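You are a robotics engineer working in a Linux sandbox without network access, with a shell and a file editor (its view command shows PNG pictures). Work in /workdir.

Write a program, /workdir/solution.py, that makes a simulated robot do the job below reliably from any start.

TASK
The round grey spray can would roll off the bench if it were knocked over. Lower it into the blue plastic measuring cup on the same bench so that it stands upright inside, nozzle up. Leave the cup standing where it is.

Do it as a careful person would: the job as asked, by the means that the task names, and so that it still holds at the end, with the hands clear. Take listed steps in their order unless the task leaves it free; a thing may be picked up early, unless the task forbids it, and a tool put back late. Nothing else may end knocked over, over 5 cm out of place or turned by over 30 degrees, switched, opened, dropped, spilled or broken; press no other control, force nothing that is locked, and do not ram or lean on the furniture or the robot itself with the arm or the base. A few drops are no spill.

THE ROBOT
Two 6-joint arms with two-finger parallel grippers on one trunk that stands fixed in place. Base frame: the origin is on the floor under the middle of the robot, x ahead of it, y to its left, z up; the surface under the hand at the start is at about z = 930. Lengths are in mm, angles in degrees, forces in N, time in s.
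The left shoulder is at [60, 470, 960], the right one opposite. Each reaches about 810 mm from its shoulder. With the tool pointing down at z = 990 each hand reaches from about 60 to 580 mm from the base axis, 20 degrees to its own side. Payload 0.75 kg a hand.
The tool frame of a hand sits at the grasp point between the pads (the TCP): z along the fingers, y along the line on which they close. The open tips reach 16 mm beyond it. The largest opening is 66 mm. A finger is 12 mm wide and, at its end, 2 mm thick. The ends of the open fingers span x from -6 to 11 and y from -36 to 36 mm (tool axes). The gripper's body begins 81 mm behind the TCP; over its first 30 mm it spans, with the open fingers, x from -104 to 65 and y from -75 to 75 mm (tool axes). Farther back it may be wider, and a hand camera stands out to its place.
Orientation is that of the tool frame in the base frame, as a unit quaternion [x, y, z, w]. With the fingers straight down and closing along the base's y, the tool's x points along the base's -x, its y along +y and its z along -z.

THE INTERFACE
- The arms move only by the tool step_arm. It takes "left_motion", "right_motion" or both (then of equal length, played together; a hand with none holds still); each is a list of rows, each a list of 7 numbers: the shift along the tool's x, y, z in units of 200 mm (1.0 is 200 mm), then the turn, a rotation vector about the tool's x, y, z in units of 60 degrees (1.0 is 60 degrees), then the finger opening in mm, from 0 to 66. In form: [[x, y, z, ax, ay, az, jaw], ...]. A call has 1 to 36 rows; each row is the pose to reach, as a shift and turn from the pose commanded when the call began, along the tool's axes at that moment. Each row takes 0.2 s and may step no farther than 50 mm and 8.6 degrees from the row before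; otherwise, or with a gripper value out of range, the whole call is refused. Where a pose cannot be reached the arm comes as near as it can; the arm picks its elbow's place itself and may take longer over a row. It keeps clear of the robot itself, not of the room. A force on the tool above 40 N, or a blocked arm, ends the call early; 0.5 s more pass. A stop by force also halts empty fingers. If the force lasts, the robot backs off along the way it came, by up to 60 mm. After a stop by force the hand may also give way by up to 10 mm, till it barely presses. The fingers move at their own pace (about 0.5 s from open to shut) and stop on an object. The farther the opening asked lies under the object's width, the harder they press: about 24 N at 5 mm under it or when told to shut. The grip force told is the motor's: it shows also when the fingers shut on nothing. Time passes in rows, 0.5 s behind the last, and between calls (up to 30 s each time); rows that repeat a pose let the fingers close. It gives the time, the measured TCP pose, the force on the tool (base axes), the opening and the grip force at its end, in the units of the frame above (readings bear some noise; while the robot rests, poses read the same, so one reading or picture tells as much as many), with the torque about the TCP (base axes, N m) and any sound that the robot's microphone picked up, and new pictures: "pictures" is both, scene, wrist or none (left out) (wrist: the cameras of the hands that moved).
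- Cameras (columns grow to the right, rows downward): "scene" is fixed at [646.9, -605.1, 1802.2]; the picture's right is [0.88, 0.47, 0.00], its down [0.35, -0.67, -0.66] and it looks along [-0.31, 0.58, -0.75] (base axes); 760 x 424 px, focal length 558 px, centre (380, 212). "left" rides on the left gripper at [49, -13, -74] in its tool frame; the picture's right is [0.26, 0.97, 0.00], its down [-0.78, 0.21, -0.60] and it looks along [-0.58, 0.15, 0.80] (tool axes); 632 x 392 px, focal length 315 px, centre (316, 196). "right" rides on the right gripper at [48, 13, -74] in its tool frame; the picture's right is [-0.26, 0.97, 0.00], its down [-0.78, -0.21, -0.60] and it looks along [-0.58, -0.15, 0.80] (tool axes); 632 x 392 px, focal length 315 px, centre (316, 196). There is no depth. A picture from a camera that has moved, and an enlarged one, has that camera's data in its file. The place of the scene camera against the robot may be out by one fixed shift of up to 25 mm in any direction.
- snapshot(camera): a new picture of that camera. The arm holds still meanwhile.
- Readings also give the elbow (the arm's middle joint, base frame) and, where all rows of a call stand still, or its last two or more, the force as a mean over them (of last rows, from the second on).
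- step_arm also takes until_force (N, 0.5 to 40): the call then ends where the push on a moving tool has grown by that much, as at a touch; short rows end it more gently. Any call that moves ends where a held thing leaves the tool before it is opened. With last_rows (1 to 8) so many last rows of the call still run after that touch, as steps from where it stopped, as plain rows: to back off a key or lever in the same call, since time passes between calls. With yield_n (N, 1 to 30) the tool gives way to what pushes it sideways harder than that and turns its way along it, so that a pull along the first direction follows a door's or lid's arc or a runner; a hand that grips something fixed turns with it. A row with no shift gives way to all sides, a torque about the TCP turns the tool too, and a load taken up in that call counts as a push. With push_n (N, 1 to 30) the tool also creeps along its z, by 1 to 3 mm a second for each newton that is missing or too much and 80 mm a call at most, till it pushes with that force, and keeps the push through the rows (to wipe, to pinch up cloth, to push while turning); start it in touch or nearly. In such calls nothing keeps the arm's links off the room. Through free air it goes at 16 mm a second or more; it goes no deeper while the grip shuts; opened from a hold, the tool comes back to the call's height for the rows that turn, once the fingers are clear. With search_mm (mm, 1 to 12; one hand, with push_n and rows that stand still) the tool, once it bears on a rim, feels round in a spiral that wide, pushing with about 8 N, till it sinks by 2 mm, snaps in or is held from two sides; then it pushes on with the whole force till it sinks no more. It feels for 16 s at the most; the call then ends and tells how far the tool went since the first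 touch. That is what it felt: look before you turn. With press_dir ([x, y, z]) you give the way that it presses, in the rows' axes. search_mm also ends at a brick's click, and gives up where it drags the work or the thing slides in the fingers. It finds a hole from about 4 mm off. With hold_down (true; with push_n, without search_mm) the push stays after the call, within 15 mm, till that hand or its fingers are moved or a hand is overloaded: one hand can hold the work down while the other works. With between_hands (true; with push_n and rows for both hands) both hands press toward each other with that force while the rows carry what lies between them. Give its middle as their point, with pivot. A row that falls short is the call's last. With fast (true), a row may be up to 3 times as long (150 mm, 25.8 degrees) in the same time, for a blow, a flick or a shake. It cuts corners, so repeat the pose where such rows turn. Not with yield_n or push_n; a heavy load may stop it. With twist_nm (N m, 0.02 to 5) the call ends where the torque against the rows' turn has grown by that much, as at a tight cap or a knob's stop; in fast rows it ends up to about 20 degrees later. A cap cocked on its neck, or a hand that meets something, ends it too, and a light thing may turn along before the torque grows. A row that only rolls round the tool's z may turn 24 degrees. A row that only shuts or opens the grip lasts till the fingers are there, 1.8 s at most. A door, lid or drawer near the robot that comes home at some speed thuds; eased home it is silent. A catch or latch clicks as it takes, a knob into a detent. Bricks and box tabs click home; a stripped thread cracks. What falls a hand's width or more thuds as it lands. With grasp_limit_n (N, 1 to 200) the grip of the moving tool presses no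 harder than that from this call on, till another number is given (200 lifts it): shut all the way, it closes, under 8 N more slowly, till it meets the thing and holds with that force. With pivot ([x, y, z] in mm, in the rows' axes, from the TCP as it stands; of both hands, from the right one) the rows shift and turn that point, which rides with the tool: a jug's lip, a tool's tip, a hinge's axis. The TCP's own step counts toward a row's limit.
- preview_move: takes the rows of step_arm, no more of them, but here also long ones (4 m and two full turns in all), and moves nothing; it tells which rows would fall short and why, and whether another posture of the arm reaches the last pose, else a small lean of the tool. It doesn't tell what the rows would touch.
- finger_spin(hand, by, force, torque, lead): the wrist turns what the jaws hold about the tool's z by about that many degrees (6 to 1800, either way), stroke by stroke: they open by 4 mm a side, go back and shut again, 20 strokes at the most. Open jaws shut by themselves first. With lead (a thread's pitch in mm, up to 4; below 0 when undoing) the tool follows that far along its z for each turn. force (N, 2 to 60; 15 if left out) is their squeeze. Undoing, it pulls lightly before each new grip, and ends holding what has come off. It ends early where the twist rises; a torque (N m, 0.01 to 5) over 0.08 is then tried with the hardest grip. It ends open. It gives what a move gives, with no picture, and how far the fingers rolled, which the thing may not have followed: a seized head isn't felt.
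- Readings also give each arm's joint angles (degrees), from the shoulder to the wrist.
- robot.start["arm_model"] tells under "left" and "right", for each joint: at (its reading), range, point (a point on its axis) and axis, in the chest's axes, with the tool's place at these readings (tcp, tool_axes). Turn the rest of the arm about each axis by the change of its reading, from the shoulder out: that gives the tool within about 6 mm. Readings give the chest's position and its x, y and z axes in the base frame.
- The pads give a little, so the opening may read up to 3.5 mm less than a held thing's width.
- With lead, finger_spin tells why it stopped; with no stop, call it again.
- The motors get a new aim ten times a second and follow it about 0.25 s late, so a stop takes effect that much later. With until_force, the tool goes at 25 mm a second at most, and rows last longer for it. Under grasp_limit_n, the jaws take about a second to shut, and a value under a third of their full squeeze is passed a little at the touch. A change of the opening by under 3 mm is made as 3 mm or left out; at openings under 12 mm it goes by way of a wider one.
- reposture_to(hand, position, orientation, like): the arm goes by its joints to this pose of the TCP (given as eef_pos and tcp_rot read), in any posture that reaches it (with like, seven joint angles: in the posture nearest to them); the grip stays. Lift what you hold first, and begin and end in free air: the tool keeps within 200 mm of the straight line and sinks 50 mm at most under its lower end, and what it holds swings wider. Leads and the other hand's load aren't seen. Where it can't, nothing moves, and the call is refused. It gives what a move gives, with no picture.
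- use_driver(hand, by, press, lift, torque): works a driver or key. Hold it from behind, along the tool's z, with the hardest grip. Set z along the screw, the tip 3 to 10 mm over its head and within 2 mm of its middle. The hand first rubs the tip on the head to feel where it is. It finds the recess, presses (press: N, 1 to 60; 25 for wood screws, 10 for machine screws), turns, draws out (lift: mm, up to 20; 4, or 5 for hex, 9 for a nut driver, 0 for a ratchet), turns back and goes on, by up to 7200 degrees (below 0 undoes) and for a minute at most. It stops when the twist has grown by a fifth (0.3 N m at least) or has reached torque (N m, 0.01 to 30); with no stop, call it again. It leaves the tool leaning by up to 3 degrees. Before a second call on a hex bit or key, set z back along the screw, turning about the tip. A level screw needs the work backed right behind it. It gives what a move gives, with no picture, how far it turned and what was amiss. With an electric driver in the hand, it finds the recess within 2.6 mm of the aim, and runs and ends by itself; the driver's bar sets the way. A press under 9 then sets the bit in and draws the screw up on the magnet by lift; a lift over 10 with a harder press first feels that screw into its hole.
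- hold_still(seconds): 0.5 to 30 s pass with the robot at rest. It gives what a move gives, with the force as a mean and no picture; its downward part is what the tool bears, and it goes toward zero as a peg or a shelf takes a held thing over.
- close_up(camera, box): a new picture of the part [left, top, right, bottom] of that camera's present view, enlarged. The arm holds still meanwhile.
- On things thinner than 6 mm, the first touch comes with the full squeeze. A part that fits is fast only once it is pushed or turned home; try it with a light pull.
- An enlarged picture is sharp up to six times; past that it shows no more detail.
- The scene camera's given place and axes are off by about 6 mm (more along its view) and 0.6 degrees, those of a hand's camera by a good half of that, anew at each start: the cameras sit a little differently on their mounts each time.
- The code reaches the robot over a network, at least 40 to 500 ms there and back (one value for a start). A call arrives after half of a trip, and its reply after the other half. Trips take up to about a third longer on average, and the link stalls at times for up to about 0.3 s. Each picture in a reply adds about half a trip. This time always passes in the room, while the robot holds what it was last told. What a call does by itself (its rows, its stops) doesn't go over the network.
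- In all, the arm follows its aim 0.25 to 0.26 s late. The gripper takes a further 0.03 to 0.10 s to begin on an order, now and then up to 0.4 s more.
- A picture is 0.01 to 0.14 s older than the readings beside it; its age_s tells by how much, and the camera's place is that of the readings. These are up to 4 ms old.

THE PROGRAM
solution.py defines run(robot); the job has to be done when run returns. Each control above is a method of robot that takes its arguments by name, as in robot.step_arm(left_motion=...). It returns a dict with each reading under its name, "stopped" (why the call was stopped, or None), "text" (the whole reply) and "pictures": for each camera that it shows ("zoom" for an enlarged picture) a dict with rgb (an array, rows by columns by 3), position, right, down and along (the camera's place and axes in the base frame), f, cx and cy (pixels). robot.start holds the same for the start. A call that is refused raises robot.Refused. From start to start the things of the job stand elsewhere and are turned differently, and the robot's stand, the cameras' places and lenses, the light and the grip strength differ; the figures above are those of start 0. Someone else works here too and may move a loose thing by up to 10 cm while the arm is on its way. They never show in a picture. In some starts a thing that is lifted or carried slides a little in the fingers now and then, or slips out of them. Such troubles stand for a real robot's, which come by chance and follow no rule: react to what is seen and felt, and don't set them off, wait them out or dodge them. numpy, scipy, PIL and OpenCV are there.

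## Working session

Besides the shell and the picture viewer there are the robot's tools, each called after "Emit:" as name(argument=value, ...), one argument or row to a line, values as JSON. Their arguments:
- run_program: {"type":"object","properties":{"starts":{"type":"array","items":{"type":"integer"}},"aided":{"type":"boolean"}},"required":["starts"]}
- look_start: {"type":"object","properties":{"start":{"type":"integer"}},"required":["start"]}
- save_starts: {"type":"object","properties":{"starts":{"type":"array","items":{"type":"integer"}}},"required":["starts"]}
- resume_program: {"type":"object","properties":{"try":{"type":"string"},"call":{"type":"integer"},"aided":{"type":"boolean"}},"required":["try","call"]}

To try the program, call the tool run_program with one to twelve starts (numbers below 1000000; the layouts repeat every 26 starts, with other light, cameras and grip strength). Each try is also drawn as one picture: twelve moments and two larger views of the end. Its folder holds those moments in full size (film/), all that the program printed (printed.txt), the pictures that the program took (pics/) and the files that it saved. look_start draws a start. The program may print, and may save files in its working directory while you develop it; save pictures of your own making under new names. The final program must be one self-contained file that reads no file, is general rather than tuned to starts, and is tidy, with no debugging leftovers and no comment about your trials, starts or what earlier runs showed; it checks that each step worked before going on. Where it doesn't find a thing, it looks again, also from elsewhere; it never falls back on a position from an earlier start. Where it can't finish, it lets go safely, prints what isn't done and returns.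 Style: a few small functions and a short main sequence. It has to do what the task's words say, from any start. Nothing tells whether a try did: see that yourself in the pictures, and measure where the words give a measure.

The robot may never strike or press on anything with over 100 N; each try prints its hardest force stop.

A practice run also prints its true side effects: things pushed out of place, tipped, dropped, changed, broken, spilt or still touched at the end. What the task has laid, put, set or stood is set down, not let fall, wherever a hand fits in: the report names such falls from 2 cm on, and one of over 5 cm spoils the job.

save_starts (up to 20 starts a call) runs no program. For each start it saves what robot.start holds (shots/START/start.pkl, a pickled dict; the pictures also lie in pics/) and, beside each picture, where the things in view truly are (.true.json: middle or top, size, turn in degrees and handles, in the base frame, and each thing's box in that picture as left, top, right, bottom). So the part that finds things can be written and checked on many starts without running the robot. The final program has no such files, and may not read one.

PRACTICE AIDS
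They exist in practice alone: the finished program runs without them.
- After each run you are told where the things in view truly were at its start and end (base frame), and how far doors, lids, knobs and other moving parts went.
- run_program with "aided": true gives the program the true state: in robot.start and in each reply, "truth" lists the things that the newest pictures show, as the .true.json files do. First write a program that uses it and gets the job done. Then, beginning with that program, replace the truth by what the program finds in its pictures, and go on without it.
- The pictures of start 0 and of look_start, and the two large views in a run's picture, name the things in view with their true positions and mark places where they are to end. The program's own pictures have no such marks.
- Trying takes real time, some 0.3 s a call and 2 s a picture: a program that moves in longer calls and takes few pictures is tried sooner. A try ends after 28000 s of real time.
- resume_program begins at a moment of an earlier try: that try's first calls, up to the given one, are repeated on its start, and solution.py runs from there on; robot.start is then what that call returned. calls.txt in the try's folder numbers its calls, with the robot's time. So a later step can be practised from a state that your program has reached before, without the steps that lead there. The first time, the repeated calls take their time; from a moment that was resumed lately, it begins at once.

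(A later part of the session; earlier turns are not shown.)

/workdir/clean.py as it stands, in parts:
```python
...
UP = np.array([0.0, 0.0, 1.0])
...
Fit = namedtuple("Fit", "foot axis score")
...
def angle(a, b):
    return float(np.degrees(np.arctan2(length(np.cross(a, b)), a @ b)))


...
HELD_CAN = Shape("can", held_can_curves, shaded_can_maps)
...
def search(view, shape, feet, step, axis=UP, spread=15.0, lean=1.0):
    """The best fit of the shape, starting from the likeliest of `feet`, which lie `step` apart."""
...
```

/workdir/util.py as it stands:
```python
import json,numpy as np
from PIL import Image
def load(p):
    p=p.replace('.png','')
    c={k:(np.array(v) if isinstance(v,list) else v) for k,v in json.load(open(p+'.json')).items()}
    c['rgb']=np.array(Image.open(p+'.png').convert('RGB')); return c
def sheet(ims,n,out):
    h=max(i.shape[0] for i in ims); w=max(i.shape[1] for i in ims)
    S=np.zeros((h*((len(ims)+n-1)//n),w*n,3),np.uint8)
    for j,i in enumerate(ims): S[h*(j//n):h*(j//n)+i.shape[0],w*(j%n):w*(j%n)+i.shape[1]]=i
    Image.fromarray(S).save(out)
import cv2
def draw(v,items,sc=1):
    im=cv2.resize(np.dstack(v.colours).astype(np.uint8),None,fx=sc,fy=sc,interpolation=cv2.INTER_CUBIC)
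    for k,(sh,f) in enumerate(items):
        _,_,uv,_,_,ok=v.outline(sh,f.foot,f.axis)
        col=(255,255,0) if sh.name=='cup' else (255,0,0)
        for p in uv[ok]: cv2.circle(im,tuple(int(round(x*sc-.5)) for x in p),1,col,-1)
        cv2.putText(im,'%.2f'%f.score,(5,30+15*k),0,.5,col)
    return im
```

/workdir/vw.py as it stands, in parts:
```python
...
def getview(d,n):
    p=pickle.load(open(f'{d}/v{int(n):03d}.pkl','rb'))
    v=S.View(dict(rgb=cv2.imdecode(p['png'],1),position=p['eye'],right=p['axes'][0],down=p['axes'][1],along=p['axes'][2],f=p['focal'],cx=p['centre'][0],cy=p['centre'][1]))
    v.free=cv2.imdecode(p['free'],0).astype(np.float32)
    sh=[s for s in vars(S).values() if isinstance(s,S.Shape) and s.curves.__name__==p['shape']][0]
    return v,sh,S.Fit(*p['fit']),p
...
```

```bash
cd /workdir && cat src/c_task.py && cat src/dev.py && cat build.sh lg.sh && ls runs | tail -30
```

```text
# ---------------------------------------------------------------- planning

def heading(rot):
    return unit(level(rot[:, 2]))


def distance_to_line(point, start, end):
    way = level(end - start)
    return length(level(point - start) - way * np.clip((point - start) @ way / (way @ way + 1e-6), 0, 1))


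def shortfall(margin, wanted):
    """A cost that grows as a margin shrinks below what is wanted; endless where none is left."""
    return np.inf if margin < 0 else max(wanted - margin, 0)


def reach_cost(arm, stance, place, lift):
    """The cost of holding the can's foot `lift` above `place`."""
    return shortfall(arm.headroom(place + (GRIP_HEIGHT + lift) * UP, arm.facing(place, stance)) - SAG, 25)


def grasp_cost(arm, stance, can, cup):
    """The cost of taking or leaving the can at its place, with the gripper clear of the cup."""
    room = distance_to_line(cup, can, can - 220 * heading(arm.facing(can, stance))) - CUP_RADIUS - 40
    return reach_cost(arm, stance, can, 15) + 3 * shortfall(room, min(40, length(level(cup - can)) - CUP_RADIUS - 45))


def stances():
    for pitch in (23, 20, 17, 14, 11):
        for swerve in (16, -16, 30, -30, 45, -45):
            yield Stance(pitch, swerve), (23 - pitch) ** 2 + abs(swerve - 3) - 13


def cheapest(plans):
    return min(plans, key=lambda plan: plan.cost, default=Plan(np.inf, None, None, None))


def direct_plan(arm, can, cup):
    return cheapest(Plan(cost + grasp_cost(arm, stance, can, cup) + reach_cost(arm, stance, cup, CUP_HEIGHT + 15),
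                         arm, stance, None) for stance, cost in stances())


def clutter(view, can, spot):
    """The share of the way from `can` to `spot`, and round it, that doesn't look like bare bench."""
    patch = grid(np.linspace(-60, 60, 7), np.linspace(-60, 60, 7), [0])
    pixels = view.project(np.linspace(can, spot, 3)[1:, None] + patch)[0]
    red, _, blue = (sample(colour, pixels) for colour in view.colours)
    return float(np.mean((blue - red < 40) * sample(view.free, pixels)))


def relay_plan(arm, other, can, cup, view):
    """Where no arm reaches both things, one of them stands the can where the other can take it."""
    first = cheapest(Plan(cost + grasp_cost(arm, stance, can, cup), arm, stance, None) for stance, cost in stances())
    plans = []
    for spot in can + grid(np.arange(-300, 301, 30), np.arange(-300, 301, 30), [0]) if first.cost < np.inf else ():
        cost = (RELAY_COST + first.cost + 0.1 * length(spot - can) + grasp_cost(arm, first.stance, spot, cup)
                + 2 * shortfall(distance_to_line(cup, can, spot) - CUP_RADIUS - CAN_RADIUS - 15, 25))
        if cost < np.inf and length(spot - can) > 40:
            cost += 1000 * shortfall(0.2 - clutter(view, can, spot), 0.2)
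            cost += reach_cost(other, Stance(23, 16), spot, 0) + 0.5 * max(length(spot - other.shoulder) - 670, 0)
            plans.append(first._replace(cost=cost + direct_plan(other, spot, cup).cost, spot=spot))
    return cheapest(plans)


def make_plan(movers, arms, can, cup, view):
    plan = cheapest(direct_plan(arm, can, cup) for arm in movers)
    if plan.cost > RELAY_COST:
        plan = cheapest([plan] + [relay_plan(arm, other, can, cup, view)
                                  for arm in movers for other in arms if other is not arm])
    if plan.cost == np.inf:
        raise Trouble("the can or the cup is out of reach")
    return plan


# ---------------------------------------------------------------- looking

def scene_view(robot):
    return View(robot.snapshot(camera="scene")["pictures"]["scene"])


def hover(arm, place, stance):
    """Go, clear above everything, to where the hand's camera sees `place` between the fingers."""
    rot = arm.facing(place, stance)
    pos = level(place) + HOVER_Z * UP - 115 * heading(rot)
    while arm.headroom(pos, rot) < 15:
        pos = pos - 5 * unit(level(pos - arm.shoulder))
    if arm.stance is None and arm.aim[2] < HOVER_Z - 20:
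        arm.send(level(arm.aim) + HOVER_Z * UP, arm.aim_rot, step=40)
    roll = float(np.sign(stance.swerve))
    if arm.stance is None or np.sign(arm.stance.swerve) != roll:
        arm.swing(pos, rot, like=[60, 0, 0, 90, -50 * roll, 45, -120 * roll])
    arm.stance = stance
    arm.move(pos, rot, step=40, hold=1)


def park(arm):
    if arm.stance is not None:
        start = arm.robot.start
        rot = Rotation.from_quat(start[f"{arm.hand}_tcp_rot"]).as_matrix()
        arm.swing(level(start[f"{arm.hand}_eef_pos"]) + HOVER_Z * UP, rot @ arm.skew, start[f"{arm.hand}_joint angles"])
        arm.stance = None


def seated(view, cup):
    """Whether the view shows the can upright on the floor of the cup, whose fit is given."""
    floor = cup.foot + CUP_FLOOR * cup.axis
    can = locate(view, CAN_TOP, floor, 12, step=3, axis=cup.axis, spread=(6, 6, 2), lean=1)
    return can.score > 0.45 and length(can.foot - floor) < 16


def overviews(robot, arms):
    """Views of the bench, each with how far it may be tilted: the fixed camera's, then the hands'."""
    yield scene_view(robot), 0.5
    for arm in arms:
        for offset in ([0, 0, 0], [-150, -60 * arm.side, 0], [100, 200 * arm.side, 0]):
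            hover(arm, WORK_CENTRE + offset - 120 * unit(level(WORK_CENTRE + offset - arm.shoulder)), Stance(23, 16))
            yield arm.look(), 4
        yield scene_view(robot), 0.5
        park(arm)


def survey(robot, arms):
    """Rough places of the can and the cup; None once the can stands in the cup."""
    found = {}
    for view, lean in overviews(robot, arms):
        for shape, least in ((CUP, 0.33), (CAN, 0.48)):
            fit = locate(view, shape, WORK_CENTRE, 380, spread=(20, 20, 3), lean=lean)
            if fit.score > least:
                found.setdefault(shape, level(fit.foot) + BENCH_Z * UP)
                if shape is CUP and seated(view, fit):
                    return None
        if len(found) == 2 and length(found[CAN] - found[CUP]) > CUP_RADIUS:
            return found[CAN], found[CUP]
    raise Trouble("the can and the cup are not both to be seen standing on the bench")


def inspect(arm, shape, place, stance):
    """Look at a standing thing from close by; gives its foot as this arm sees it."""
    for _ in range(3):
        hover(arm, place, stance)
        arm.calibrate()
        fit = locate(arm.look(), shape, place, 150, lean=4)
        if fit.score < 0.4:
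            break
        seen = arm.plumb(fit)
        if length(level(seen - place)) < 45:
            return seen
        place = seen
    raise Trouble(f"the {shape.name} is not where it was seen")


def watch(arm):
    """See how the can sits in the fingers now; gives it, and the view with it masked."""
    if arm.read("gripper_width") < 50:
        raise Trouble("the can has slipped out of the fingers")
    view = arm.look()
    can = Fit(arm.pos + arm.rot @ arm.held.foot, arm.rot @ arm.held.axis, 0.0)
    seen = search(view, HELD_CAN, can.foot + np.arange(-48, 13, 2)[:, None] * can.axis, 3, can.axis, spread=8, lean=3)
    if seen.score > 0.35:
        can = seen
        arm.held = Fit(arm.rot.T @ (can.foot - arm.pos), arm.rot.T @ can.axis, can.score)
    view.hide(HELD_CAN, can)
    return can, view


# ---------------------------------------------------------------- handling the can

def take(arm, can):
    """Steer the open fingers round the can by sight, in ever shorter steps, and shut them."""
    rot = arm.facing(can)
    for short, above in ((75, 70), (52, 15), (36, 0), (22, 0), (13, 0), (6, 0), (-3, 0), (-GRIP_DEPTH, 0)):
        for _ in range(4):
            goal = can + (GRIP_HEIGHT + above) * UP - short * heading(rot) - rot @ FINGERTIPS
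            if above:
                arm.move(goal, rot, step=25)
            else:
                arm.nudge(goal, rot, step=6)
            fit = locate(arm.look(), CAN, can, 18, step=3, spread=(10, 10, 3), lean=2)
            if fit.score < 0.35 or length(fit.foot - can) > 20:
                raise Trouble("the can has moved")
            can = arm.plumb(fit) if short > 20 else fit.foot + GRIP_HEIGHT * (fit.axis - UP)
            aside = (can - arm.pos - arm.rot @ FINGERTIPS) @ rot[:, 1]
            if short < 0 or abs(aside) < 1 + (short / 15) ** 2:
                break
    arm.grip(0.0)
    if not 58 < arm.read("gripper_width") <= JAW_OPEN:
        raise Trouble("the fingers did not close on the can")
    arm.held = Fit(arm.rot.T @ (can - arm.pos), arm.rot.T @ UP, 1.0)
    return can


def holding_pose(arm, foot):
    """The tool pose that has the held can upright with its foot at `foot`."""
    rot = arm.facing(foot)
    rot = turn_between(rot @ arm.held.axis, UP) @ rot
    return foot - rot @ arm.held.foot, rot


def carry(arm, foot, step=15.0):
    arm.nudge(*holding_pose(arm, foot), step=step)
    return watch(arm)


def lift(arm, can, height):
    """Raise the can by `height`, drawing it in where the arm would not reach so high."""
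    arm.move(*holding_pose(arm, can + (SAG + 15) * UP), step=15)
    watch(arm)
    foot = can + height * UP
    for _ in range(30):
        pos, rot = holding_pose(arm, foot)
        if arm.headroom(pos, rot) < SAG:
            foot = foot - 5 * heading(rot)
    return carry(arm, foot, step=20)[0]


def travel(arm, can, goal, lowest):
    """Carry the can's foot to `goal` in stages, raising it first whenever it hangs below `lowest`."""
    for _ in range(12):
        way = level(goal - can.foot)
        stride = 0 if can.foot[2] < lowest else length(way) / np.ceil(length(way) / 110 + 1e-6)
        can, view = carry(arm, level(can.foot) + stride * unit(way) + goal[2] * UP, step=20)
        if stride > length(way) - 1:
            return can, view
    raise Trouble("the can could not be carried high enough")


def refind_cup(arm, view, cup):
    """Look for a cup that is no longer under the can, past the can and through the fixed camera."""
    fits = (locate(view, CUP, cup, 140, spread=(15, 15, 2)),
            locate(scene_view(arm.robot), CUP, cup, 160, spread=(20, 20, 3), lean=0.5))
    best = max(fits, key=lambda fit: fit.score)
    if best.score < 0.35:
        raise Trouble("the cup is not where it was seen")
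    return level(best.foot) + cup[2] * UP


def see_rim(view, cup, radius):
    rim = locate(view, RIM, cup, radius, step=2, spread=(10, 10, 2), lean=0.3)
    return level(rim.foot) + cup[2] * UP if rim.score > 0.5 else None


def bring_over(arm, can, cup):
    """Carry the can to above the cup, following the cup if it has been moved; gives the cup's foot."""
    for _ in range(3):
        if arm.headroom(*holding_pose(arm, cup + CUP_HEIGHT * UP)) < SAG:
            break
        can, view = travel(arm, can, cup + CARRY_HEIGHT * UP, cup[2] + CUP_HEIGHT + 12)
        seen = see_rim(view, cup, 50)
        if seen is not None:
            return seen
        cup = refind_cup(arm, view, cup)
    raise Trouble("the can could not be brought over the cup")


def lower_into(arm, cup):
    """Bring the can's foot down through the rim, centring it by sight at each step."""
    for above, tolerance in ((28, 8), (16, 5), (7, 3.5), (-15, 9)):
        for _ in range(5):
            can, view = carry(arm, cup + (CUP_HEIGHT + above) * UP, step=10)
            seen = see_rim(view, cup, 24)
            if seen is None and above > 0:
                raise Trouble("the cup's rim is out of sight")
            cup = cup if seen is None else seen
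            if length(level(can.foot - cup)) < tolerance:
                break
        if length(level(can.foot - cup)) > tolerance + 4:
            raise Trouble("the can could not be centred over the cup")
    return cup


def set_down(arm, foot):
    """Lower the can till it bears its own weight, so that the hand no longer sags, and let go."""
    pos, rot = holding_pose(arm, foot)
    for above in np.arange(20, arm.pos[2] - pos[2] - 10, 25)[::-1]:
        arm.nudge(pos + above * UP, rot, step=10)
        if arm.pos[2] - arm.aim[2] > 3:
            raise Trouble("the can met something on its way down")
    for press in range(2, 30, 5):
        arm.move(pos - press * UP, rot, step=6)
        if arm.pos[2] - arm.aim[2] > 0:
            arm.grip(JAW_OPEN)
            arm.held = None
            return
    raise Trouble("the can found nothing to stand on")


def rise(arm):
    """Open the fingers and take them up and off whatever stands between them."""
    if arm.jaw < JAW_OPEN:
        arm.grip(JAW_OPEN)
    arm.held = None
    if arm.stance is not None and arm.pos[2] < HOVER_Z - 40:
        place = level(arm.pos) + BENCH_Z * UP
        arm.send(arm.aim + min(100, HOVER_Z - arm.aim[2]) * UP, arm.aim_rot, step=12)
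        hover(arm, place, arm.stance)


def put_back(arm, home):
    """Stand the can where it was taken from."""
    can = watch(arm)[0]
    if length(level(can.foot - home)) > 15:
        can = carry(arm, level(can.foot) + (home[2] + CARRY_HEIGHT) * UP)[0]
        travel(arm, can, home + CARRY_HEIGHT * UP, home[2])
    set_down(arm, home)


def transfer(robot, arms, can, cup):
    """Move the can once, into the cup or to the other arm; True if it is then seen in the cup."""
    view = scene_view(robot)
    view.hide(CAN, Fit(can, UP, 1.0))
    _, arm, stance, _ = make_plan(arms, arms, can, cup, view)
    park(arms[1 - arms.index(arm)])
    cup = inspect(arm, CUP, cup, stance)
    can = inspect(arm, CAN, can, stance)
    plan = make_plan([arm], arms, can, cup, view)
    if plan.stance != stance:
        can = inspect(arm, CAN, can, plan.stance)
    home = take(arm, can)
    try:
        if plan.spot is not None:
            spot = level(plan.spot) + home[2] * UP
            travel(arm, lift(arm, home, 25), spot + 25 * UP, home[2] + 8)
            set_down(arm, spot)
            return False
        cup = bring_over(arm, lift(arm, home, CARRY_HEIGHT), level(cup) + home[2] * UP)
        cup = lower_into(arm, cup)
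        set_down(arm, cup + CUP_FLOOR * UP)
    except Trouble:
        if arm.read("gripper_width") > 50:
            put_back(arm, home)
        raise
    rise(arm)
    view = arm.look()
    fit = locate(view, CUP, cup, 30, lean=2)
    return fit.score > 0.3 and seated(view, fit)


def run(robot):
    arms = [Arm(robot, "left"), Arm(robot, "right")]
    for _ in range(ATTEMPTS):
        done = False
        try:
            places = survey(robot, arms)
            done = places is None or transfer(robot, arms, *places)
        except (Trouble, robot.Refused) as trouble:
            print(trouble)
        for arm in arms:
            rise(arm)
            park(arm)
        if done:
            print("Done: the can stands upright in the cup.")
            return
    print("Not done: the can does not stand in the cup.")


# ---- development wrapper
import pickle as _pk
np.set_printoptions(precision=1,suppress=True,linewidth=220)
_LOG=open('log.txt','w')
def _log(*a): print(*a,file=_LOG,flush=True)
def _tr(r): return ' '.join(f"{[int(v) for v in t['centre']]}/{t['tilt']}" for t in r.get('truth',[]) if t['name'] in('brake cleaner can','mixing cup'))
def _wrapm(name):
    f=getattr(Arm,name)
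    def g(a,*x,**k):
        try: return f(a,*x,**k)
        finally:
            r=a.reply
            _log(' ',name,a.hand[0],r['clock'],a.pos,'lag',a.pos-a.aim,'F',np.round(a.read('wrist_force')).astype(int),'w',a.read('gripper_width'),r['stopped'] or '',_tr(r),*[f'{k}:{v}' for k,v in r.items() if 'sound' in k or 'short' in k or 'hear' in k])
    setattr(Arm,name,g)
for _n in('send','swing'): _wrapm(_n)
_search=search; _cnt=[0]
def search(view,shape,feet,step,axis=UP,**k):
    f=_search(view,shape,feet,step,axis,**k); _cnt[0]+=1
    im=np.dstack(view.colours).astype(np.uint8)
    _pk.dump(dict(png=cv2.imencode('.png',im)[1],free=cv2.imencode('.png',view.free.astype(np.uint8))[1],eye=view.eye,axes=view.axes,focal=view.focal,centre=view.centre,shape=shape.curves.__name__,feet=feet.astype(np.float32) if len(feet)<5000 else None,step=step,axis=axis,k=k,fit=tuple(f)),open('v%03d.pkl'%_cnt[0],'wb'))
    _log('      see',_cnt[0],shape.curves.__name__[:-7],'%.2f'%f.score,f.foot,'tilt %.1f'%angle(f.axis,UP))
    return f
def _wrapf(name):
    f=globals()[name]
    def g(*x,**k):
        _log(name,*[getattr(v,'hand',None) or getattr(v,'name',None) or v for v in x if isinstance(v,(Arm,np.ndarray,Stance,Shape))])
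        try:
            r=f(*x,**k)
            if isinstance(r,Plan): _log('PLAN',round(r.cost),r.arm.hand,r.stance,r.spot)
            return r
        except Exception as e: _log('EXC in',name,repr(e)); raise
    globals()[name]=g
for _n in 'bring_over refind_cup put_back hover inspect take lift lower_into set_down survey make_plan recover confirm travel stand_up shift_can'.split():
    if _n in globals(): _wrapf(_n)
cd /workdir; cat src/a_see.py src/b_arm.py src/c_task.py > clean.py
if [ "$1" = dev ]; then cat clean.py src/dev.py > solution.py; else cp clean.py solution.py; fi
python -c "import clean"
# lg.sh dir from-regex nth before after
n=$(grep -nE "$2" runs/$1/log.txt | sed -n "$3p" | cut -d: -f1); echo "== $1"
sed -n "$((n-$4>1?n-$4:1)),$((n+$5))p" runs/$1/log.txt | sed -E 's/ +/ /g; s/\[ /[/g; s/\(the readings.*measured one//; s/; the commanded.*one//; s/([0-9]{2,})\.[0-9 ]/\1 /g; s/ +/ /g; s/ \]/]/g; s/, /,/g; s/stopped in row ([0-9]+) \([a-z ]*\):/STOP\1/' | cut -c1-150
003_start19
004_start19
005_start0
005_start14
005_start16
005_start17
005_start18
005_start4
005_start8
005_start9
006_start18
006_start4
007_start8
007_start9
008_start0
008_start1
008_start10
008_start13
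008_start18
008_start19
008_start2
008_start3
008_start4
008_start5
008_start6
008_start7
```

```bash
cd /workdir && ls runs/008_start5 | grep -v pkl; grep -nE '^(PLAN|EXC|take|lift|set_down|travel|put_back|survey|bring|lower)' runs/008_start5/log.txt | cut -c1-170 | head -50; cat runs/008_start5/printed.txt
```

```text
calls.txt
film
film.png
log.txt
pics
printed.txt
solution.py
1:survey
6:PLAN 73 right Stance(pitch=23, swerve=16) [465.7 -64.6 930. ]
18:PLAN 76 right Stance(pitch=23, swerve=16) [464.2 -72.  939.2]
19:take right [584.2 -42.  939.2]
37:lift right [585.  -40.7 936.2]
42:travel right [464.2 -72.  961.2]
49:set_down right [464.2 -72.  936.2]
57:survey
62:PLAN 0 left Stance(pitch=23, swerve=16) None
74:PLAN 0 left Stance(pitch=23, swerve=16) None
75:take left [473.2 -66.8 928. ]
93:lift left [482.  -65.7 927.5]
98:bring_over left [504.8  80.2 927.5]
99:travel left [ 504.8   80.2 1077.5]
107:lower_into left [501.   81.6 927.5]
123:set_down left [504.2  84.6 931.5]
128:EXC in set_down Trouble('the can met something on its way down')
129:put_back left [482.  -65.7 927.5]
133:travel left [ 482.   -65.7 1077.5]
138:set_down left [482.  -65.7 927.5]
140:EXC in set_down Trouble('the left arm was stopped: stopped in row 5 (left hand): the force on the tool passed its limit at 40 N (the readings are from after the stop)
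141:EXC in put_back Trouble('the left arm was stopped: stopped in row 5 (left hand): the force on the tool passed its limit at 40 N (the readings are from after the stop)
147:survey
158:PLAN 0 left Stance(pitch=23, swerve=16) None
173:EXC in inspect Trouble('the can is not where it was seen')
175:survey
186:PLAN 0 left Stance(pitch=23, swerve=16) None
201:EXC in inspect Trouble('the can is not where it was seen')
203:survey
214:PLAN 0 left Stance(pitch=23, swerve=16) None
230:PLAN 0 left Stance(pitch=23, swerve=16) None
231:take left [277.7 416.  923.5]
234:EXC in take Trouble('the can has moved')
239:survey
250:PLAN 0 left Stance(pitch=23, swerve=16) None
265:EXC in inspect Trouble('the can is not where it was seen')
267:survey
278:PLAN 0 left Stance(pitch=23, swerve=16) None
293:EXC in inspect Trouble('the can is not where it was seen')
the left arm was stopped: stopped in row 5 (left hand): the force on the tool passed its limit at 40 N (the readings are from after the stop); the commanded pose is now the measured one
the can is not where it was seen
the can is not where it was seen
the can has moved
the can is not where it was seen
the can is not where it was seen
Not done: the can does not stand in the cup.
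```

```bash
cd /workdir && bash lg.sh 008_start5 '^lift' 2 3 54
```

```text
== 008_start5
 send l 92 [482 -65 1052] lag [-1.9 -0.4 -11] F [-10 18 -1] w 66 [473,-79,1027]/0 [500,72,985]/0
 see 31 can 0.72 [481 -65 927] tilt 0.5
 send l 95 [482 -66 1052] lag [-1.6 -1.2 -11] F [-9 13 0] w 64 [473,-79,1027]/0 [500,72,985]/0
lift left [482 -65 927]
 send l 96 [485 -64 1091] lag [2.1 1.4 -20] F [-14 22 -11] w 64 [477,-76,1067]/1 [500,72,985]/0
 see 32 held_can 0.64 [480 -61 967] tilt 2.3
 send l 100 [464 -64 1146] lag [12 -18 -75] F [14 -21 -12] w 64 [458,-71,1122]/4 [500,72,985]/0
 see 33 held_can 0.75 [458 -54 1023] tilt 5.1
bring_over left [504 80 927]
travel left [504 80 1077]
 send l 102 [458 -55 1221] lag [11 -18 -55] F [18 -28 8] w 63 [452,-63,1197]/4 [500,72,985]/0
 see 34 held_can 0.71 [459 -57 1103] tilt 4.1
 send l 105 [482 10 1207] lag [7.6 -15 -44] F [17 -25 7] w 63 [476,3,1182]/1 [500,72,985]/0
 see 35 held_can 0.70 [479 12 1081] tilt 0.3
 send l 107 [508 81 1208] lag [8.4 -12 -38] F [17 -20 6] w 63 [503,73,1184]/1 [500,72,985]/0
 see 36 held_can 0.62 [505 82 1085] tilt 0.1
 see 37 rim 0.79 [501 81 926] tilt 0.0
lower_into left [501 81 927]
 send l 110 [505 83 1188] lag [9.9 -9.3 -38] F [17 -18 4] w 63 [499,75,1164]/1 [500,72,985]/0
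 see 38 held_can 0.66 [501 85 1078] tilt 0.6
 see 39 rim 0.74 [501 82 927] tilt 0.0
 send l 112 [503 82 1163] lag [9. -7.9 -39] F [16 -18 2] w 63 [497,73,1138]/2 [500,72,985]/0
 see 40 held_can 0.72 [500 84 1058] tilt 0.3
 see 41 rim 0.82 [502 83 926] tilt 0.0
 send l 115 [503 82 1151] lag [6.5 -7.2 -37] F [14 -16 2] w 63 [497,71,1126]/2 [500,72,985]/0
 see 42 held_can 0.70 [500 83 1047] tilt 0.4
 see 43 rim 0.91 [503 85 928] tilt 0.0
 send l 117 [504 83 1149] lag [4.6 -8.2 -35] F [13 -16 1] w 63 [498,72,1124]/2 [500,72,985]/0
 see 44 held_can 0.75 [501 84 1045] tilt 0.4
 see 45 rim 0.90 [503 83 926] tilt 0.0
 send l 119 [506 85 1136] lag [4.2 -3.9 -26] F [9 -9 1] w 63 [499,74,1110]/2 [500,72,985]/0
 see 46 held_can 0.83 [503 87 1048] tilt 0.8
 see 47 rim 0.94 [504 84 926] tilt 0.0
set_down left [504 84 931]
 send l 122 [505 86 1125] lag [2.2 -0.2 -15] F [3 -3 2] w 63 [498,74,1099]/2 [500,72,985]/0
 send l 123 [506 82 1094] lag [1.1 -0.4 -9.9] F [0 -2 2] w 63 [498,69,1068]/2 [500,72,985]/0
 send l 125 [506 82 1063] lag [0.5 -0.7 -10] F [0 -1 2] w 63 [497,69,1037]/1 [500,72,985]/0
 send l 127 [507 82 1058] lag [1. -0.9 9.] F [4 -6 10] w 63 [498,68,1031]/0 [500,72,985]/0
EXC in set_down Trouble('the can met something on its way down')
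put_back left [482 -65 927]
 see 48 held_can 0.26 [505 77 977] tilt 5.4
 send l 130 [512 77 1127] lag [2.1 -4.1 -29] F [-6 9 -12] w 63 [504,69,1102]/3 [500,72,985]/0
 see 49 held_can 0.79 [503 82 1040] tilt 4.5
travel left [482 -65 1077]
 send l 133 [497 10 1173] lag [3.6 0.2 -20] F [-13 18 -13] w 63 [490,2,1148]/2 [501,38,985]/0
 see 50 held_can 0.69 [495 11 1047] tilt 0.7
 send l 136 [485 -70 1182] lag [4. -2.4 -21] F [-15 26 -18] w 63 [479,-77,1157]/1 [501,38,985]/0
 see 51 held_can 0.71 [483 -69 1056] tilt 0.3
set_down left [482 -65 927]
 send l 138 [490 -77 1118] lag [0. 0. 0.] F [-12 20 -13] w 63 STOP5 the force on the tool passed its limit at 40 N [482,-84,1093]/3 [501,38,985]/0
EXC in set_down Trouble('the left arm was stopped: STOP5 the force on the tool passed its limit at 40 N ')
EXC in put_back Trouble('the left arm was stopped: STOP5 the force on the tool passed its limit at 40 N ')
 send l 141 [490 -77 1116] lag [0.3 0.3 -2.3] F [0 0 0] w 66 [443,-35,1029]/32 [501,38,985]/0
 send l 142 [487 -75 1170] lag [-3. 2.5 -3.] F [-4 6 -2] w 66 [308,-36,90]/133 [501,38,985]/0 heard:thud
hover left [490 -77 930] Stance(pitch=23,swerve=16)
 send l 144 [397 -11 1199] lag [-0.5 -1.4 -25] F [9 -16 6] w 66 [478,127,33]/90 [501,38,985]/0 heard:thud
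 swing l 147 [307 468 1218] lag [7.7 -1.1 -6.1] F [12 -1 10] w 66 [478,127,33]/90 [501,38,985]/0
survey
```

View /workdir/runs/008_start5/film.png

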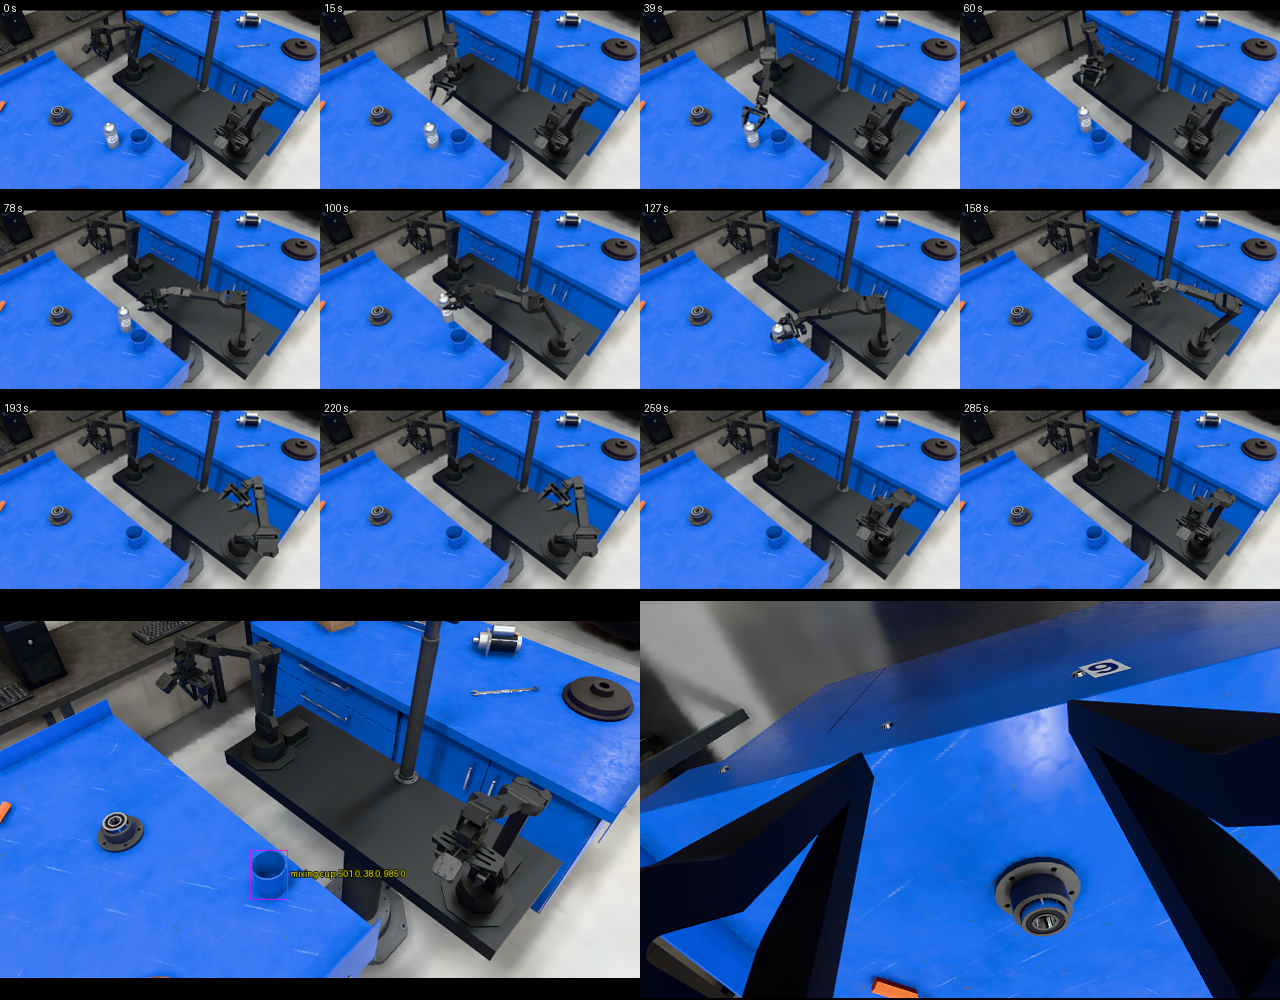

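```bash
cd /workdir && cat vw.py && python vw.py 3 0.7 008_start5 32 36 38 40 42 46
```

```text
import sys,pickle
import clean as S
from util import *
def getview(d,n):
    p=pickle.load(open(f'{d}/v{int(n):03d}.pkl','rb'))
    v=S.View(dict(rgb=cv2.imdecode(p['png'],1),position=p['eye'],right=p['axes'][0],down=p['axes'][1],along=p['axes'][2],f=p['focal'],cx=p['centre'][0],cy=p['centre'][1]))
    v.free=cv2.imdecode(p['free'],0).astype(np.float32)
    sh=[s for s in vars(S).values() if isinstance(s,S.Shape) and s.curves.__name__==p['shape']][0]
    return v,sh,S.Fit(*p['fit']),p
if __name__=='__main__':
    ims=[]
    for a in sys.argv[3:]:
        if not a[0].isdigit() or '_' in a: d='runs/'+a; continue
        it=[]
        for n in a.split('+'): v,sh,f,p=getview(d,n); it.append((v,sh,f))
        im=np.dstack(v.colours).astype(np.uint8)
        for k,(v,sh,f) in enumerate(it):
            _,_,uv,_,_,ok=v.outline(sh,f.foot,f.axis); col=(255,255,0) if sh.name=='cup' else (255,0,0)
            for q in uv[ok]: cv2.circle(im,tuple(int(round(x-.5)) for x in q),1,col,-1)
            cv2.putText(im,'%s %s %.2f'%(d[5:],a,f.score),(5,18+18*k),0,.55,col)
        s=float(sys.argv[2]); ims.append(cv2.resize(im,None,fx=s,fy=s,interpolation=cv2.INTER_AREA))
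    sheet(ims,int(sys.argv[1]),'pics/m.png')
```

View /workdir/pics/m.png

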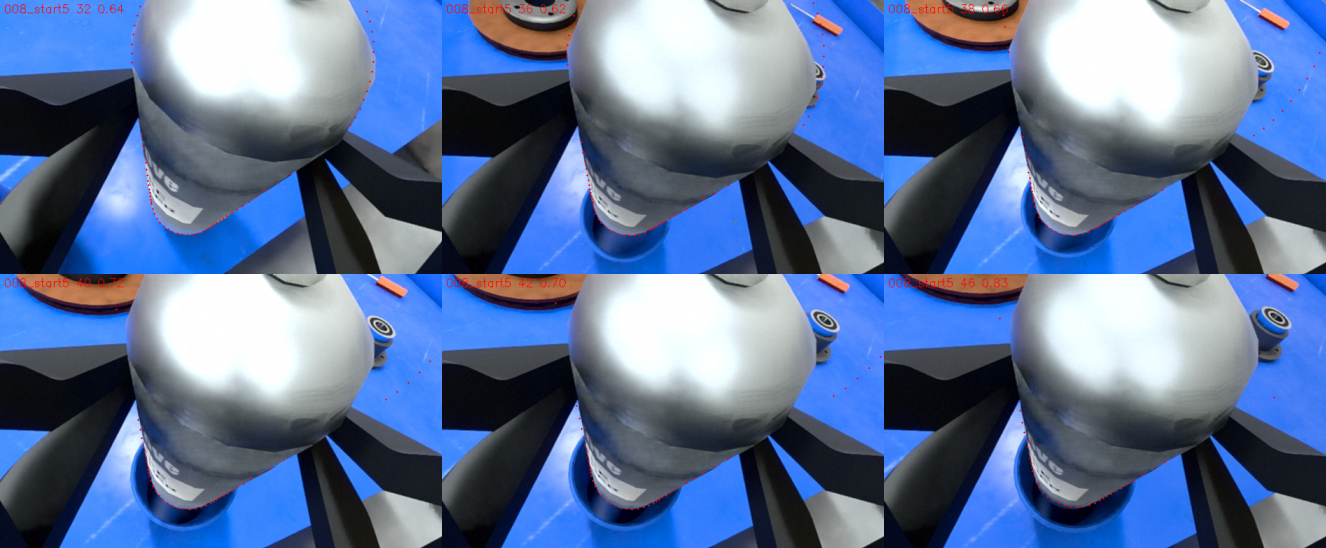

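```bash
cd /workdir && cat t8.py util.py && cat > t9.py <<'E'
import glob,re,numpy as np,json,pickle
import clean as S
rows=[]
for f in glob.glob('runs/00[5-8]*/log.txt'):
    held=False
    for l in open(f):
        m=re.match(r'\s+send (\w) \S+ \[(.*?)\] lag \[(.*?)\] F \[(.*?)\] w (\S+)',l)
        if not m: continue
        p,lag,F=[np.array(m.group(k).split(),float) for k in(2,3,4)]
        sh=np.array([60,470 if m.group(1)=='l' else -470,960.])
        r=np.hypot(*(p-sh)[:2]); h=np.sqrt(r*r+184**2-2*r*184*np.cos(np.radians(16)))
        rows.append((np.hypot(h,p[2]+78-960),np.linalg.norm(F),50<float(m.group(5))<65.3,'passed its limit' in l))
a=np.array(rows)
for held in(0,1):
  for lo in range(440,610,10):
    b=a[(a[:,0]>=lo)&(a[:,0]<lo+10)&(a[:,2]==held)]
    if len(b): print(held,lo,len(b),np.percentile(b[:,1],[50,90,100]).round(),int(b[:,3].sum()))
st=pickle.load(open('shots/0/start.pkl','rb')); print(st['arm_model']['left'])
E
python t9.py
```

```text
from clean import *; from util import *; import pickle,time
np.set_printoptions(precision=0,suppress=True)
class F: pass
for i in range(26):
    rb=F(); rb.start=pickle.load(open(f'shots/{i}/start.pkl','rb')); T=json.load(open(f'shots/{i}/pics/000_scene.true.json'))['things']
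    can,cup=(np.r_[t['centre'][:2],930] for t in T[:2]); v=View(rb.start['pictures']['scene']); v.hide(CAN,locate(v,CAN,can,40))
    arms=[Arm(rb,'left'),Arm(rb,'right')]; t0=time.time(); p=make_plan(arms,arms,can,cup,v)
    print(i,can[:2],cup[:2],round(p.cost),p.arm.hand,tuple(p.stance),p.spot,round(time.time()-t0,1))
import json,numpy as np
from PIL import Image
def load(p):
    p=p.replace('.png','')
    c={k:(np.array(v) if isinstance(v,list) else v) for k,v in json.load(open(p+'.json')).items()}
    c['rgb']=np.array(Image.open(p+'.png').convert('RGB')); return c
def sheet(ims,n,out):
    h=max(i.shape[0] for i in ims); w=max(i.shape[1] for i in ims)
    S=np.zeros((h*((len(ims)+n-1)//n),w*n,3),np.uint8)
    for j,i in enumerate(ims): S[h*(j//n):h*(j//n)+i.shape[0],w*(j%n):w*(j%n)+i.shape[1]]=i
    Image.fromarray(S).save(out)
import cv2
def draw(v,items,sc=1):
    im=cv2.resize(np.dstack(v.colours).astype(np.uint8),None,fx=sc,fy=sc,interpolation=cv2.INTER_CUBIC)
    for k,(sh,f) in enumerate(items):
        _,_,uv,_,_,ok=v.outline(sh,f.foot,f.axis)
        col=(255,255,0) if sh.name=='cup' else (255,0,0)
        for p in uv[ok]: cv2.circle(im,tuple(int(round(x*sc-.5)) for x in p),1,col,-1)
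        cv2.putText(im,'%.2f'%f.score,(5,30+15*k),0,.5,col)
    return im
0 440 16 [16. 18. 18.] 0
0 450 14 [15. 17. 20.] 0
0 460 23 [16. 19. 21.] 0
0 470 19 [ 8. 17. 21.] 0
0 480 22 [ 7. 18. 21.] 0
0 490 33 [15. 20. 22.] 0
0 500 25 [13. 20. 21.] 0
0 510 22 [19. 23. 24.] 0
0 520 29 [21. 24. 25.] 0
0 530 43 [22. 25. 26.] 0
0 540 30 [23. 26. 27.] 0
0 550 19 [24. 25. 26.] 2
0 560 8 [27. 30. 33.] 0
0 570 10 [19. 29. 33.] 1
0 580 8 [ 9. 37. 39.] 0
0 590 10 [13. 34. 37.] 0
0 600 5 [10. 31. 34.] 0
1 440 7 [11. 17. 19.] 0
1 450 13 [12. 18. 23.] 0
1 460 16 [17. 21. 23.] 0
1 470 7 [22. 24. 25.] 0
1 480 11 [16. 21. 23.] 0
1 490 12 [21. 24. 25.] 0
1 500 13 [17. 25. 26.] 0
1 510 10 [17. 24. 25.] 0
1 520 13 [18. 27. 30.] 0
1 530 12 [18. 27. 30.] 0
1 540 13 [24. 29. 32.] 2
1 550 25 [26. 31. 38.] 4
1 560 23 [28. 33. 35.] 6
1 570 19 [31. 35. 37.] 8
1 580 11 [31. 38. 38.] 4
1 590 22 [24. 35. 38.] 2
1 600 12 [28. 36. 38.] 0
{'at': [0.13, -19.41, 0.0, 90.94, -0.04, 108.77, 0.11], 'range': [[-175.0, 175.0], [-104.0, 70.0], [0.0, 0.0], [2.0, 178.0], [-175.0, 175.0], [-105.0, 126.0], [-175.0, 175.0]], 'point': [[60.0, 470.0, -48.1], [60.0, 470.0, 0.0], [60.0, 470.0, 0.0], [16.5, 470.1, 302.7], [206.2, 469.7, 366.1], [301.0, 469.5, 397.8], [300.5, 469.5, 293.1]], 'axis': [[0.0, 0.0, -1.0], [0.0022, 1.0, 0.0], [0.0, 0.0, 0.0], [0.0022, 1.0, 0.0], [-0.9485, 0.0021, -0.3169], [0.002, 1.0, 0.0007], [0.0052, -0.0007, 1.0]], 'slides': [False, False, False, False, False, False, False], 'tcp': [300.0, 469.6, 198.1], 'tool_axes': [[-1.0, -0.0007, 0.0044], [-0.0007, 1.0, 0.0007], [-0.0044, 0.0007, -1.0]]}
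```

```bash
cd /workdir && cat > t10.py <<'E'
import glob,json,numpy as np
for s in range(40):
    f=glob.glob(f'shots/{s}/pics/*scene.true.json')[0]; T=json.load(open(f)); T=T if isinstance(T,list) else T.get('things',T)
    g={t['name']:np.array(t['centre']) for t in T if 'centre' in t}
    can,cup=g['brake cleaner can'],g['mixing cup']
    d=lambda p,y:int(np.hypot(p[0]-60,p[1]-y))
    print(s,can[:2].astype(int),cup[:2].astype(int),'L can/cup',d(can,470),d(cup,470),'R',d(can,-470),d(cup,-470))
E
python t10.py
```

```text
0 [ 422 -142] [578 121] L can/cup 711 624 R 488 785
1 [421 -41] [444 130] L can/cup 625 512 R 560 712
2 [584 -78] [586 103] L can/cup 758 641 R 654 777
3 [403 -84] [358 130] L can/cup 651 452 R 516 669
4 [405  51] [489 216] L can/cup 542 498 R 624 809
5 [594 -49] [500  72] L can/cup 744 593 R 679 698
6 [582   3] [591 167] L can/cup 700 611 R 704 829
7 [520 -64] [555  96] L can/cup 704 620 R 613 751
8 [456  61] [587 186] L can/cup 569 598 R 662 841
9 [ 371 -123] [404  27] L can/cup 669 560 R 465 604
10 [448 -33] [366  97] L can/cup 635 482 R 584 644
11 [476 -45] [411 197] L can/cup 662 444 R 594 753
12 [420  11] [415 211] L can/cup 583 439 R 600 767
13 [451 -46] [347 118] L can/cup 647 454 R 576 654
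14 [ 436 -135] [361  30] L can/cup 712 533 R 503 583
15 [ 346 -100] [304  32] L can/cup 637 501 R 467 558
16 [ 342 -120] [ 527 -109] L can/cup 653 743 R 449 590
17 [ 375 -119] [425  48] L can/cup 667 557 R 471 633
18 [ 528 -203] [485  54] L can/cup 819 594 R 538 674
19 [465 -27] [468  91] L can/cup 641 556 R 600 693
20 [387  20] [576 180] L can/cup 556 591 R 589 829
21 [500 -18] [533 219] L can/cup 657 535 R 630 835
22 [ 376 -110] [483  96] L can/cup 660 564 R 479 706
23 [418   8] [586 198] L can/cup 584 592 R 597 850
24 [375   8] [509 150] L can/cup 559 551 R 572 765
25 [464 -44] [487 151] L can/cup 653 533 R 587 753
26 [ 422 -142] [578 121] L can/cup 711 624 R 488 785
27 [421 -41] [444 130] L can/cup 625 512 R 560 712
28 [584 -78] [586 103] L can/cup 758 641 R 654 777
29 [403 -84] [358 130] L can/cup 651 452 R 516 669
30 [405  51] [489 216] L can/cup 542 498 R 624 809
31 [594 -49] [500  72] L can/cup 744 593 R 679 698
32 [582   3] [591 167] L can/cup 700 611 R 704 829
33 [520 -64] [555  96] L can/cup 704 620 R 613 751
34 [456  61] [587 186] L can/cup 569 598 R 662 841
35 [ 371 -123] [404  27] L can/cup 669 560 R 465 604
36 [448 -33] [366  97] L can/cup 635 482 R 584 644
37 [476 -45] [411 197] L can/cup 662 444 R 594 753
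38 [420  11] [415 211] L can/cup 583 439 R 600 767
39 [451 -46] [347 118] L can/cup 647 454 R 576 654
```

```bash
cd /workdir && cat > t11.py <<'E'
# held-can fit offline: error of the fitted slide against the truth
import glob,re,sys,numpy as np
from clean import *; from vw import getview
from multiprocessing import Pool
np.set_printoptions(precision=1,suppress=True,linewidth=200)
def fit_held(view,can,slid):
    return search(view, HELD_CAN, can.foot + np.arange(-48, slid+1, 2)[:, None] * can.axis, 3, can.axis, spread=(6,6,2), lean=3)
def one(d):
    out=[]; tz=None; ref=None
    for l in open(d+'/log.txt'):
        m=re.search(r'\[(-?\d+), (-?\d+), (-?\d+)\]/(\d+) \[',l)
        if m: tz=np.array(m.groups(),float)
        m=re.match(r'\s+see (\d+) (\w+) ',l)
        if not m or tz is None: continue
        if m.group(2)=='can': ref=(int(m.group(1)),tz); new=True
        if m.group(2)=='held_can':
            if new:
                v,_,f,_=getview(d,ref[0]); off=f.foot[2]-ref[1][2]
                held=Fit(v.axes@(f.foot-v.eye),v.axes@f.axis,1); h0=held; new=False; out.append('|')
            v,_,f0,_=getview(d,m.group(1))
            can=Fit(v.eye+held.foot@v.axes,held.axis@v.axes,0)
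            s=fit_held(v,can,max((h0.foot-held.foot)@held.axis,0))
            if s.score>0.35: can=s; held=Fit(v.axes@(s.foot-v.eye),v.axes@s.axis,1)
            out.append('%s:%d/%+.0f/%.0f'%(m.group(1),100*s.score,can.foot[2]-tz[2]-off,angle(can.axis,UP)-tz[3]))
    return d[5:]+' '+' '.join(out)
if __name__=='__main__':
    with Pool() as p: print(*p.map(one,sorted(glob.glob('runs/'+sys.argv[1]))),sep='\n')
E
nproc; time python t11.py '008*'
```

```text
2
008_start0 | 14:72/-1/1 15:73/-1/1 16:73/-2/-1 17:69/-1/-1 | 31:77/-0/0 32:78/-0/-0 33:81/-2/-1 34:74/-3/-0 | 49:69/+1/1 50:64/+1/-1 51:57/-0/-0 52:59/-0/-0 | 66:74/-1/1 67:72/-1/0 68:73/-2/1 69:72/-1/-1 | 83:74/-1/1 84:68/-2/1 85:75/-1/1 86:80/-1/-1 | 100:76/-1/0 101:80/+1/0 102:82/-2/1 103:84/+0/0 | 117:71/-2/0 118:78/+1/0 119:76/-2/-0 120:81/-2/-0
008_start1 | 14:78/-1/0 | 28:72/+1/-0 29:78/+1/-0 30:85/+1/0 31:72/+1/0 33:70/+0/0 35:65/+0/0 37:66/+0/0 39:54/-0/-0
008_start10 | 14:68/+2/-0 15:75/+2/0 16:73/+2/0 | 43:64/+1/-1 44:65/+2/-1 45:63/+2/1 46:64/+1/-1 48:63/+1/-1 50:65/+1/-1 52:60/+1/-0 54:50/+1/-1
008_start13 | 15:60/-1/1 16:48/-4/-2 17:47/-5/-1 18:57/-4/-1 20:55/-3/1 22:49/-3/-2 24:55/-3/-2 26:48/-3/-2
008_start18 | 15:70/-2/1 | 30:69/-2/2 31:44/-4/-1 32:46/-5/-1 33:51/-7/-1 34:43/-8/-1 35:43/-10/0 37:50/-5/1 39:52/-5/-2 41:47/-4/-1 43:36/-2/-2 45:26/+0/0 46:43/-4/2 47:55/-8/-0 48:50/-7/-1 49:45/-4/-1 | 63:67/-2/1 64:48/-4/-0 65:49/-4/-1 66:53/-4/0 68:50/-4/2 70:56/-5/-2 72:55/-5/-2 74:47/-4/-2
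008_start19 | 14:71/+1/0 15:82/+3/-1 16:69/-0/-1 17:71/+2/-1 19:80/+2/0 21:78/+2/0 23:64/+0/1 25:57/-0/0
008_start2 
008_start3 | 14:66/-1/1 15:68/-1/-1 16:71/-1/0 17:81/-1/-1 18:72/-2/-2 20:71/+0/-1 22:67/-0/-1 24:69/+0/-1 26:61/-1/-0
008_start4 | 15:74/+5/-1 | 29:73/+4/-2 30:85/+6/-2 31:82/+7/-2 32:67/+6/-1 34:67/+5/-0 36:70/+4/0 38:70/+5/0 40:51/+4/1 42:21/-2/2 43:51/+5/-2 44:68/+5/0 45:76/+5/2
008_start5 | 14:69/+3/-1 15:67/+2/-0 16:73/+1/1 17:82/+3/0 18:82/+2/0 | 32:65/-0/1 33:75/+1/1 34:70/+7/-0 35:69/-1/-1 36:62/-1/-1 38:58/-1/-0 40:54/+1/-1 42:58/-2/-1 44:57/-2/-1 46:50/-2/-0 48:23/-0/3 49:51/-2/1 50:65/-2/-1 51:71/-2/-1
008_start6 | 27:68/+1/-1 28:59/+1/-2
008_start7 | 14:77/-0/0 15:66/+2/0 16:76/-1/0 17:76/-3/-0 | 32:77/-7/-0 33:67/-7/0 | 47:77/-4/0 48:72/-2/1 49:77/-5/1 50:79/-5/-0 | 65:75/-6/-0 66:65/-1/-0 67:77/-7/0 68:77/-1/1 | 82:77/-5/-0 83:78/-3/-0 84:80/-5/0 85:78/-7/0 | 99:68/-1/0 100:82/+0/-0 101:80/-1/0 102:77/-1/-1 | 116:81/-0/-0 117:72/+1/0
real	0m22.108s
user	0m41.967s
sys	0m0.346s
```

```bash
cd /workdir && grep -E 'see [0-9]+ can ' runs/008_start{6,10,13,18}/log.txt | awk '{printf "%s%s:%s ", ($1!=p?"\n"$1" ":""),$3,$5; p=$1}' | cut -c1-400; echo; python vw.py 3 0.7 008_start18 34 35 008_start13 16 008_start10 27 008_start6 11 12
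```

```text
runs/008_start6/log.txt: 3:0.85 5:0.71 6:0.62 7:0.60 8:0.59 9:0.51 10:0.47 11:0.44 12:0.37 13:0.31 16:0.82 18:0.70 19:0.60 20:0.62 21:0.58 22:0.51 23:0.44 24:0.42 25:0.35 26:0.37 31:0.15 34:0.66 36:0.23 39:0.14 42:0.50 44:0.29 47:0.14 50:0.54 52:0.30 55:0.14 58:0.56 60:0.30 63:0.14 66:0.59 68:0.30 
runs/008_start10/log.txt: 3:0.99 5:0.69 6:0.66 7:0.60 8:0.57 9:0.52 10:0.42 11:0.45 12:0.35 13:0.50 19:0.98 21:0.67 22:0.68 23:0.62 24:0.63 25:0.54 26:0.46 27:0.39 28:0.35 31:0.99 33:0.63 34:0.65 35:0.61 36:0.61 37:0.63 38:0.58 39:0.46 40:0.35 41:0.37 42:0.40 
runs/008_start13/log.txt: 3:1.00 5:0.73 6:0.72 7:0.62 8:0.61 9:0.59 10:0.53 11:0.44 12:0.43 13:0.36 14:0.43 
runs/008_start18/log.txt: 3:0.89 5:0.74 6:0.75 7:0.68 8:0.81 9:0.77 10:0.75 11:0.66 12:0.67 13:0.66 14:0.61 18:0.91 20:0.72 21:0.77 22:0.71 23:0.75 24:0.78 25:0.68 26:0.69 27:0.59 28:0.70 29:0.65 52:0.93 54:0.71 55:0.75 56:0.78 57:0.71 58:0.68 59:0.63 60:0.64 61:0.70 62:0.59 
```

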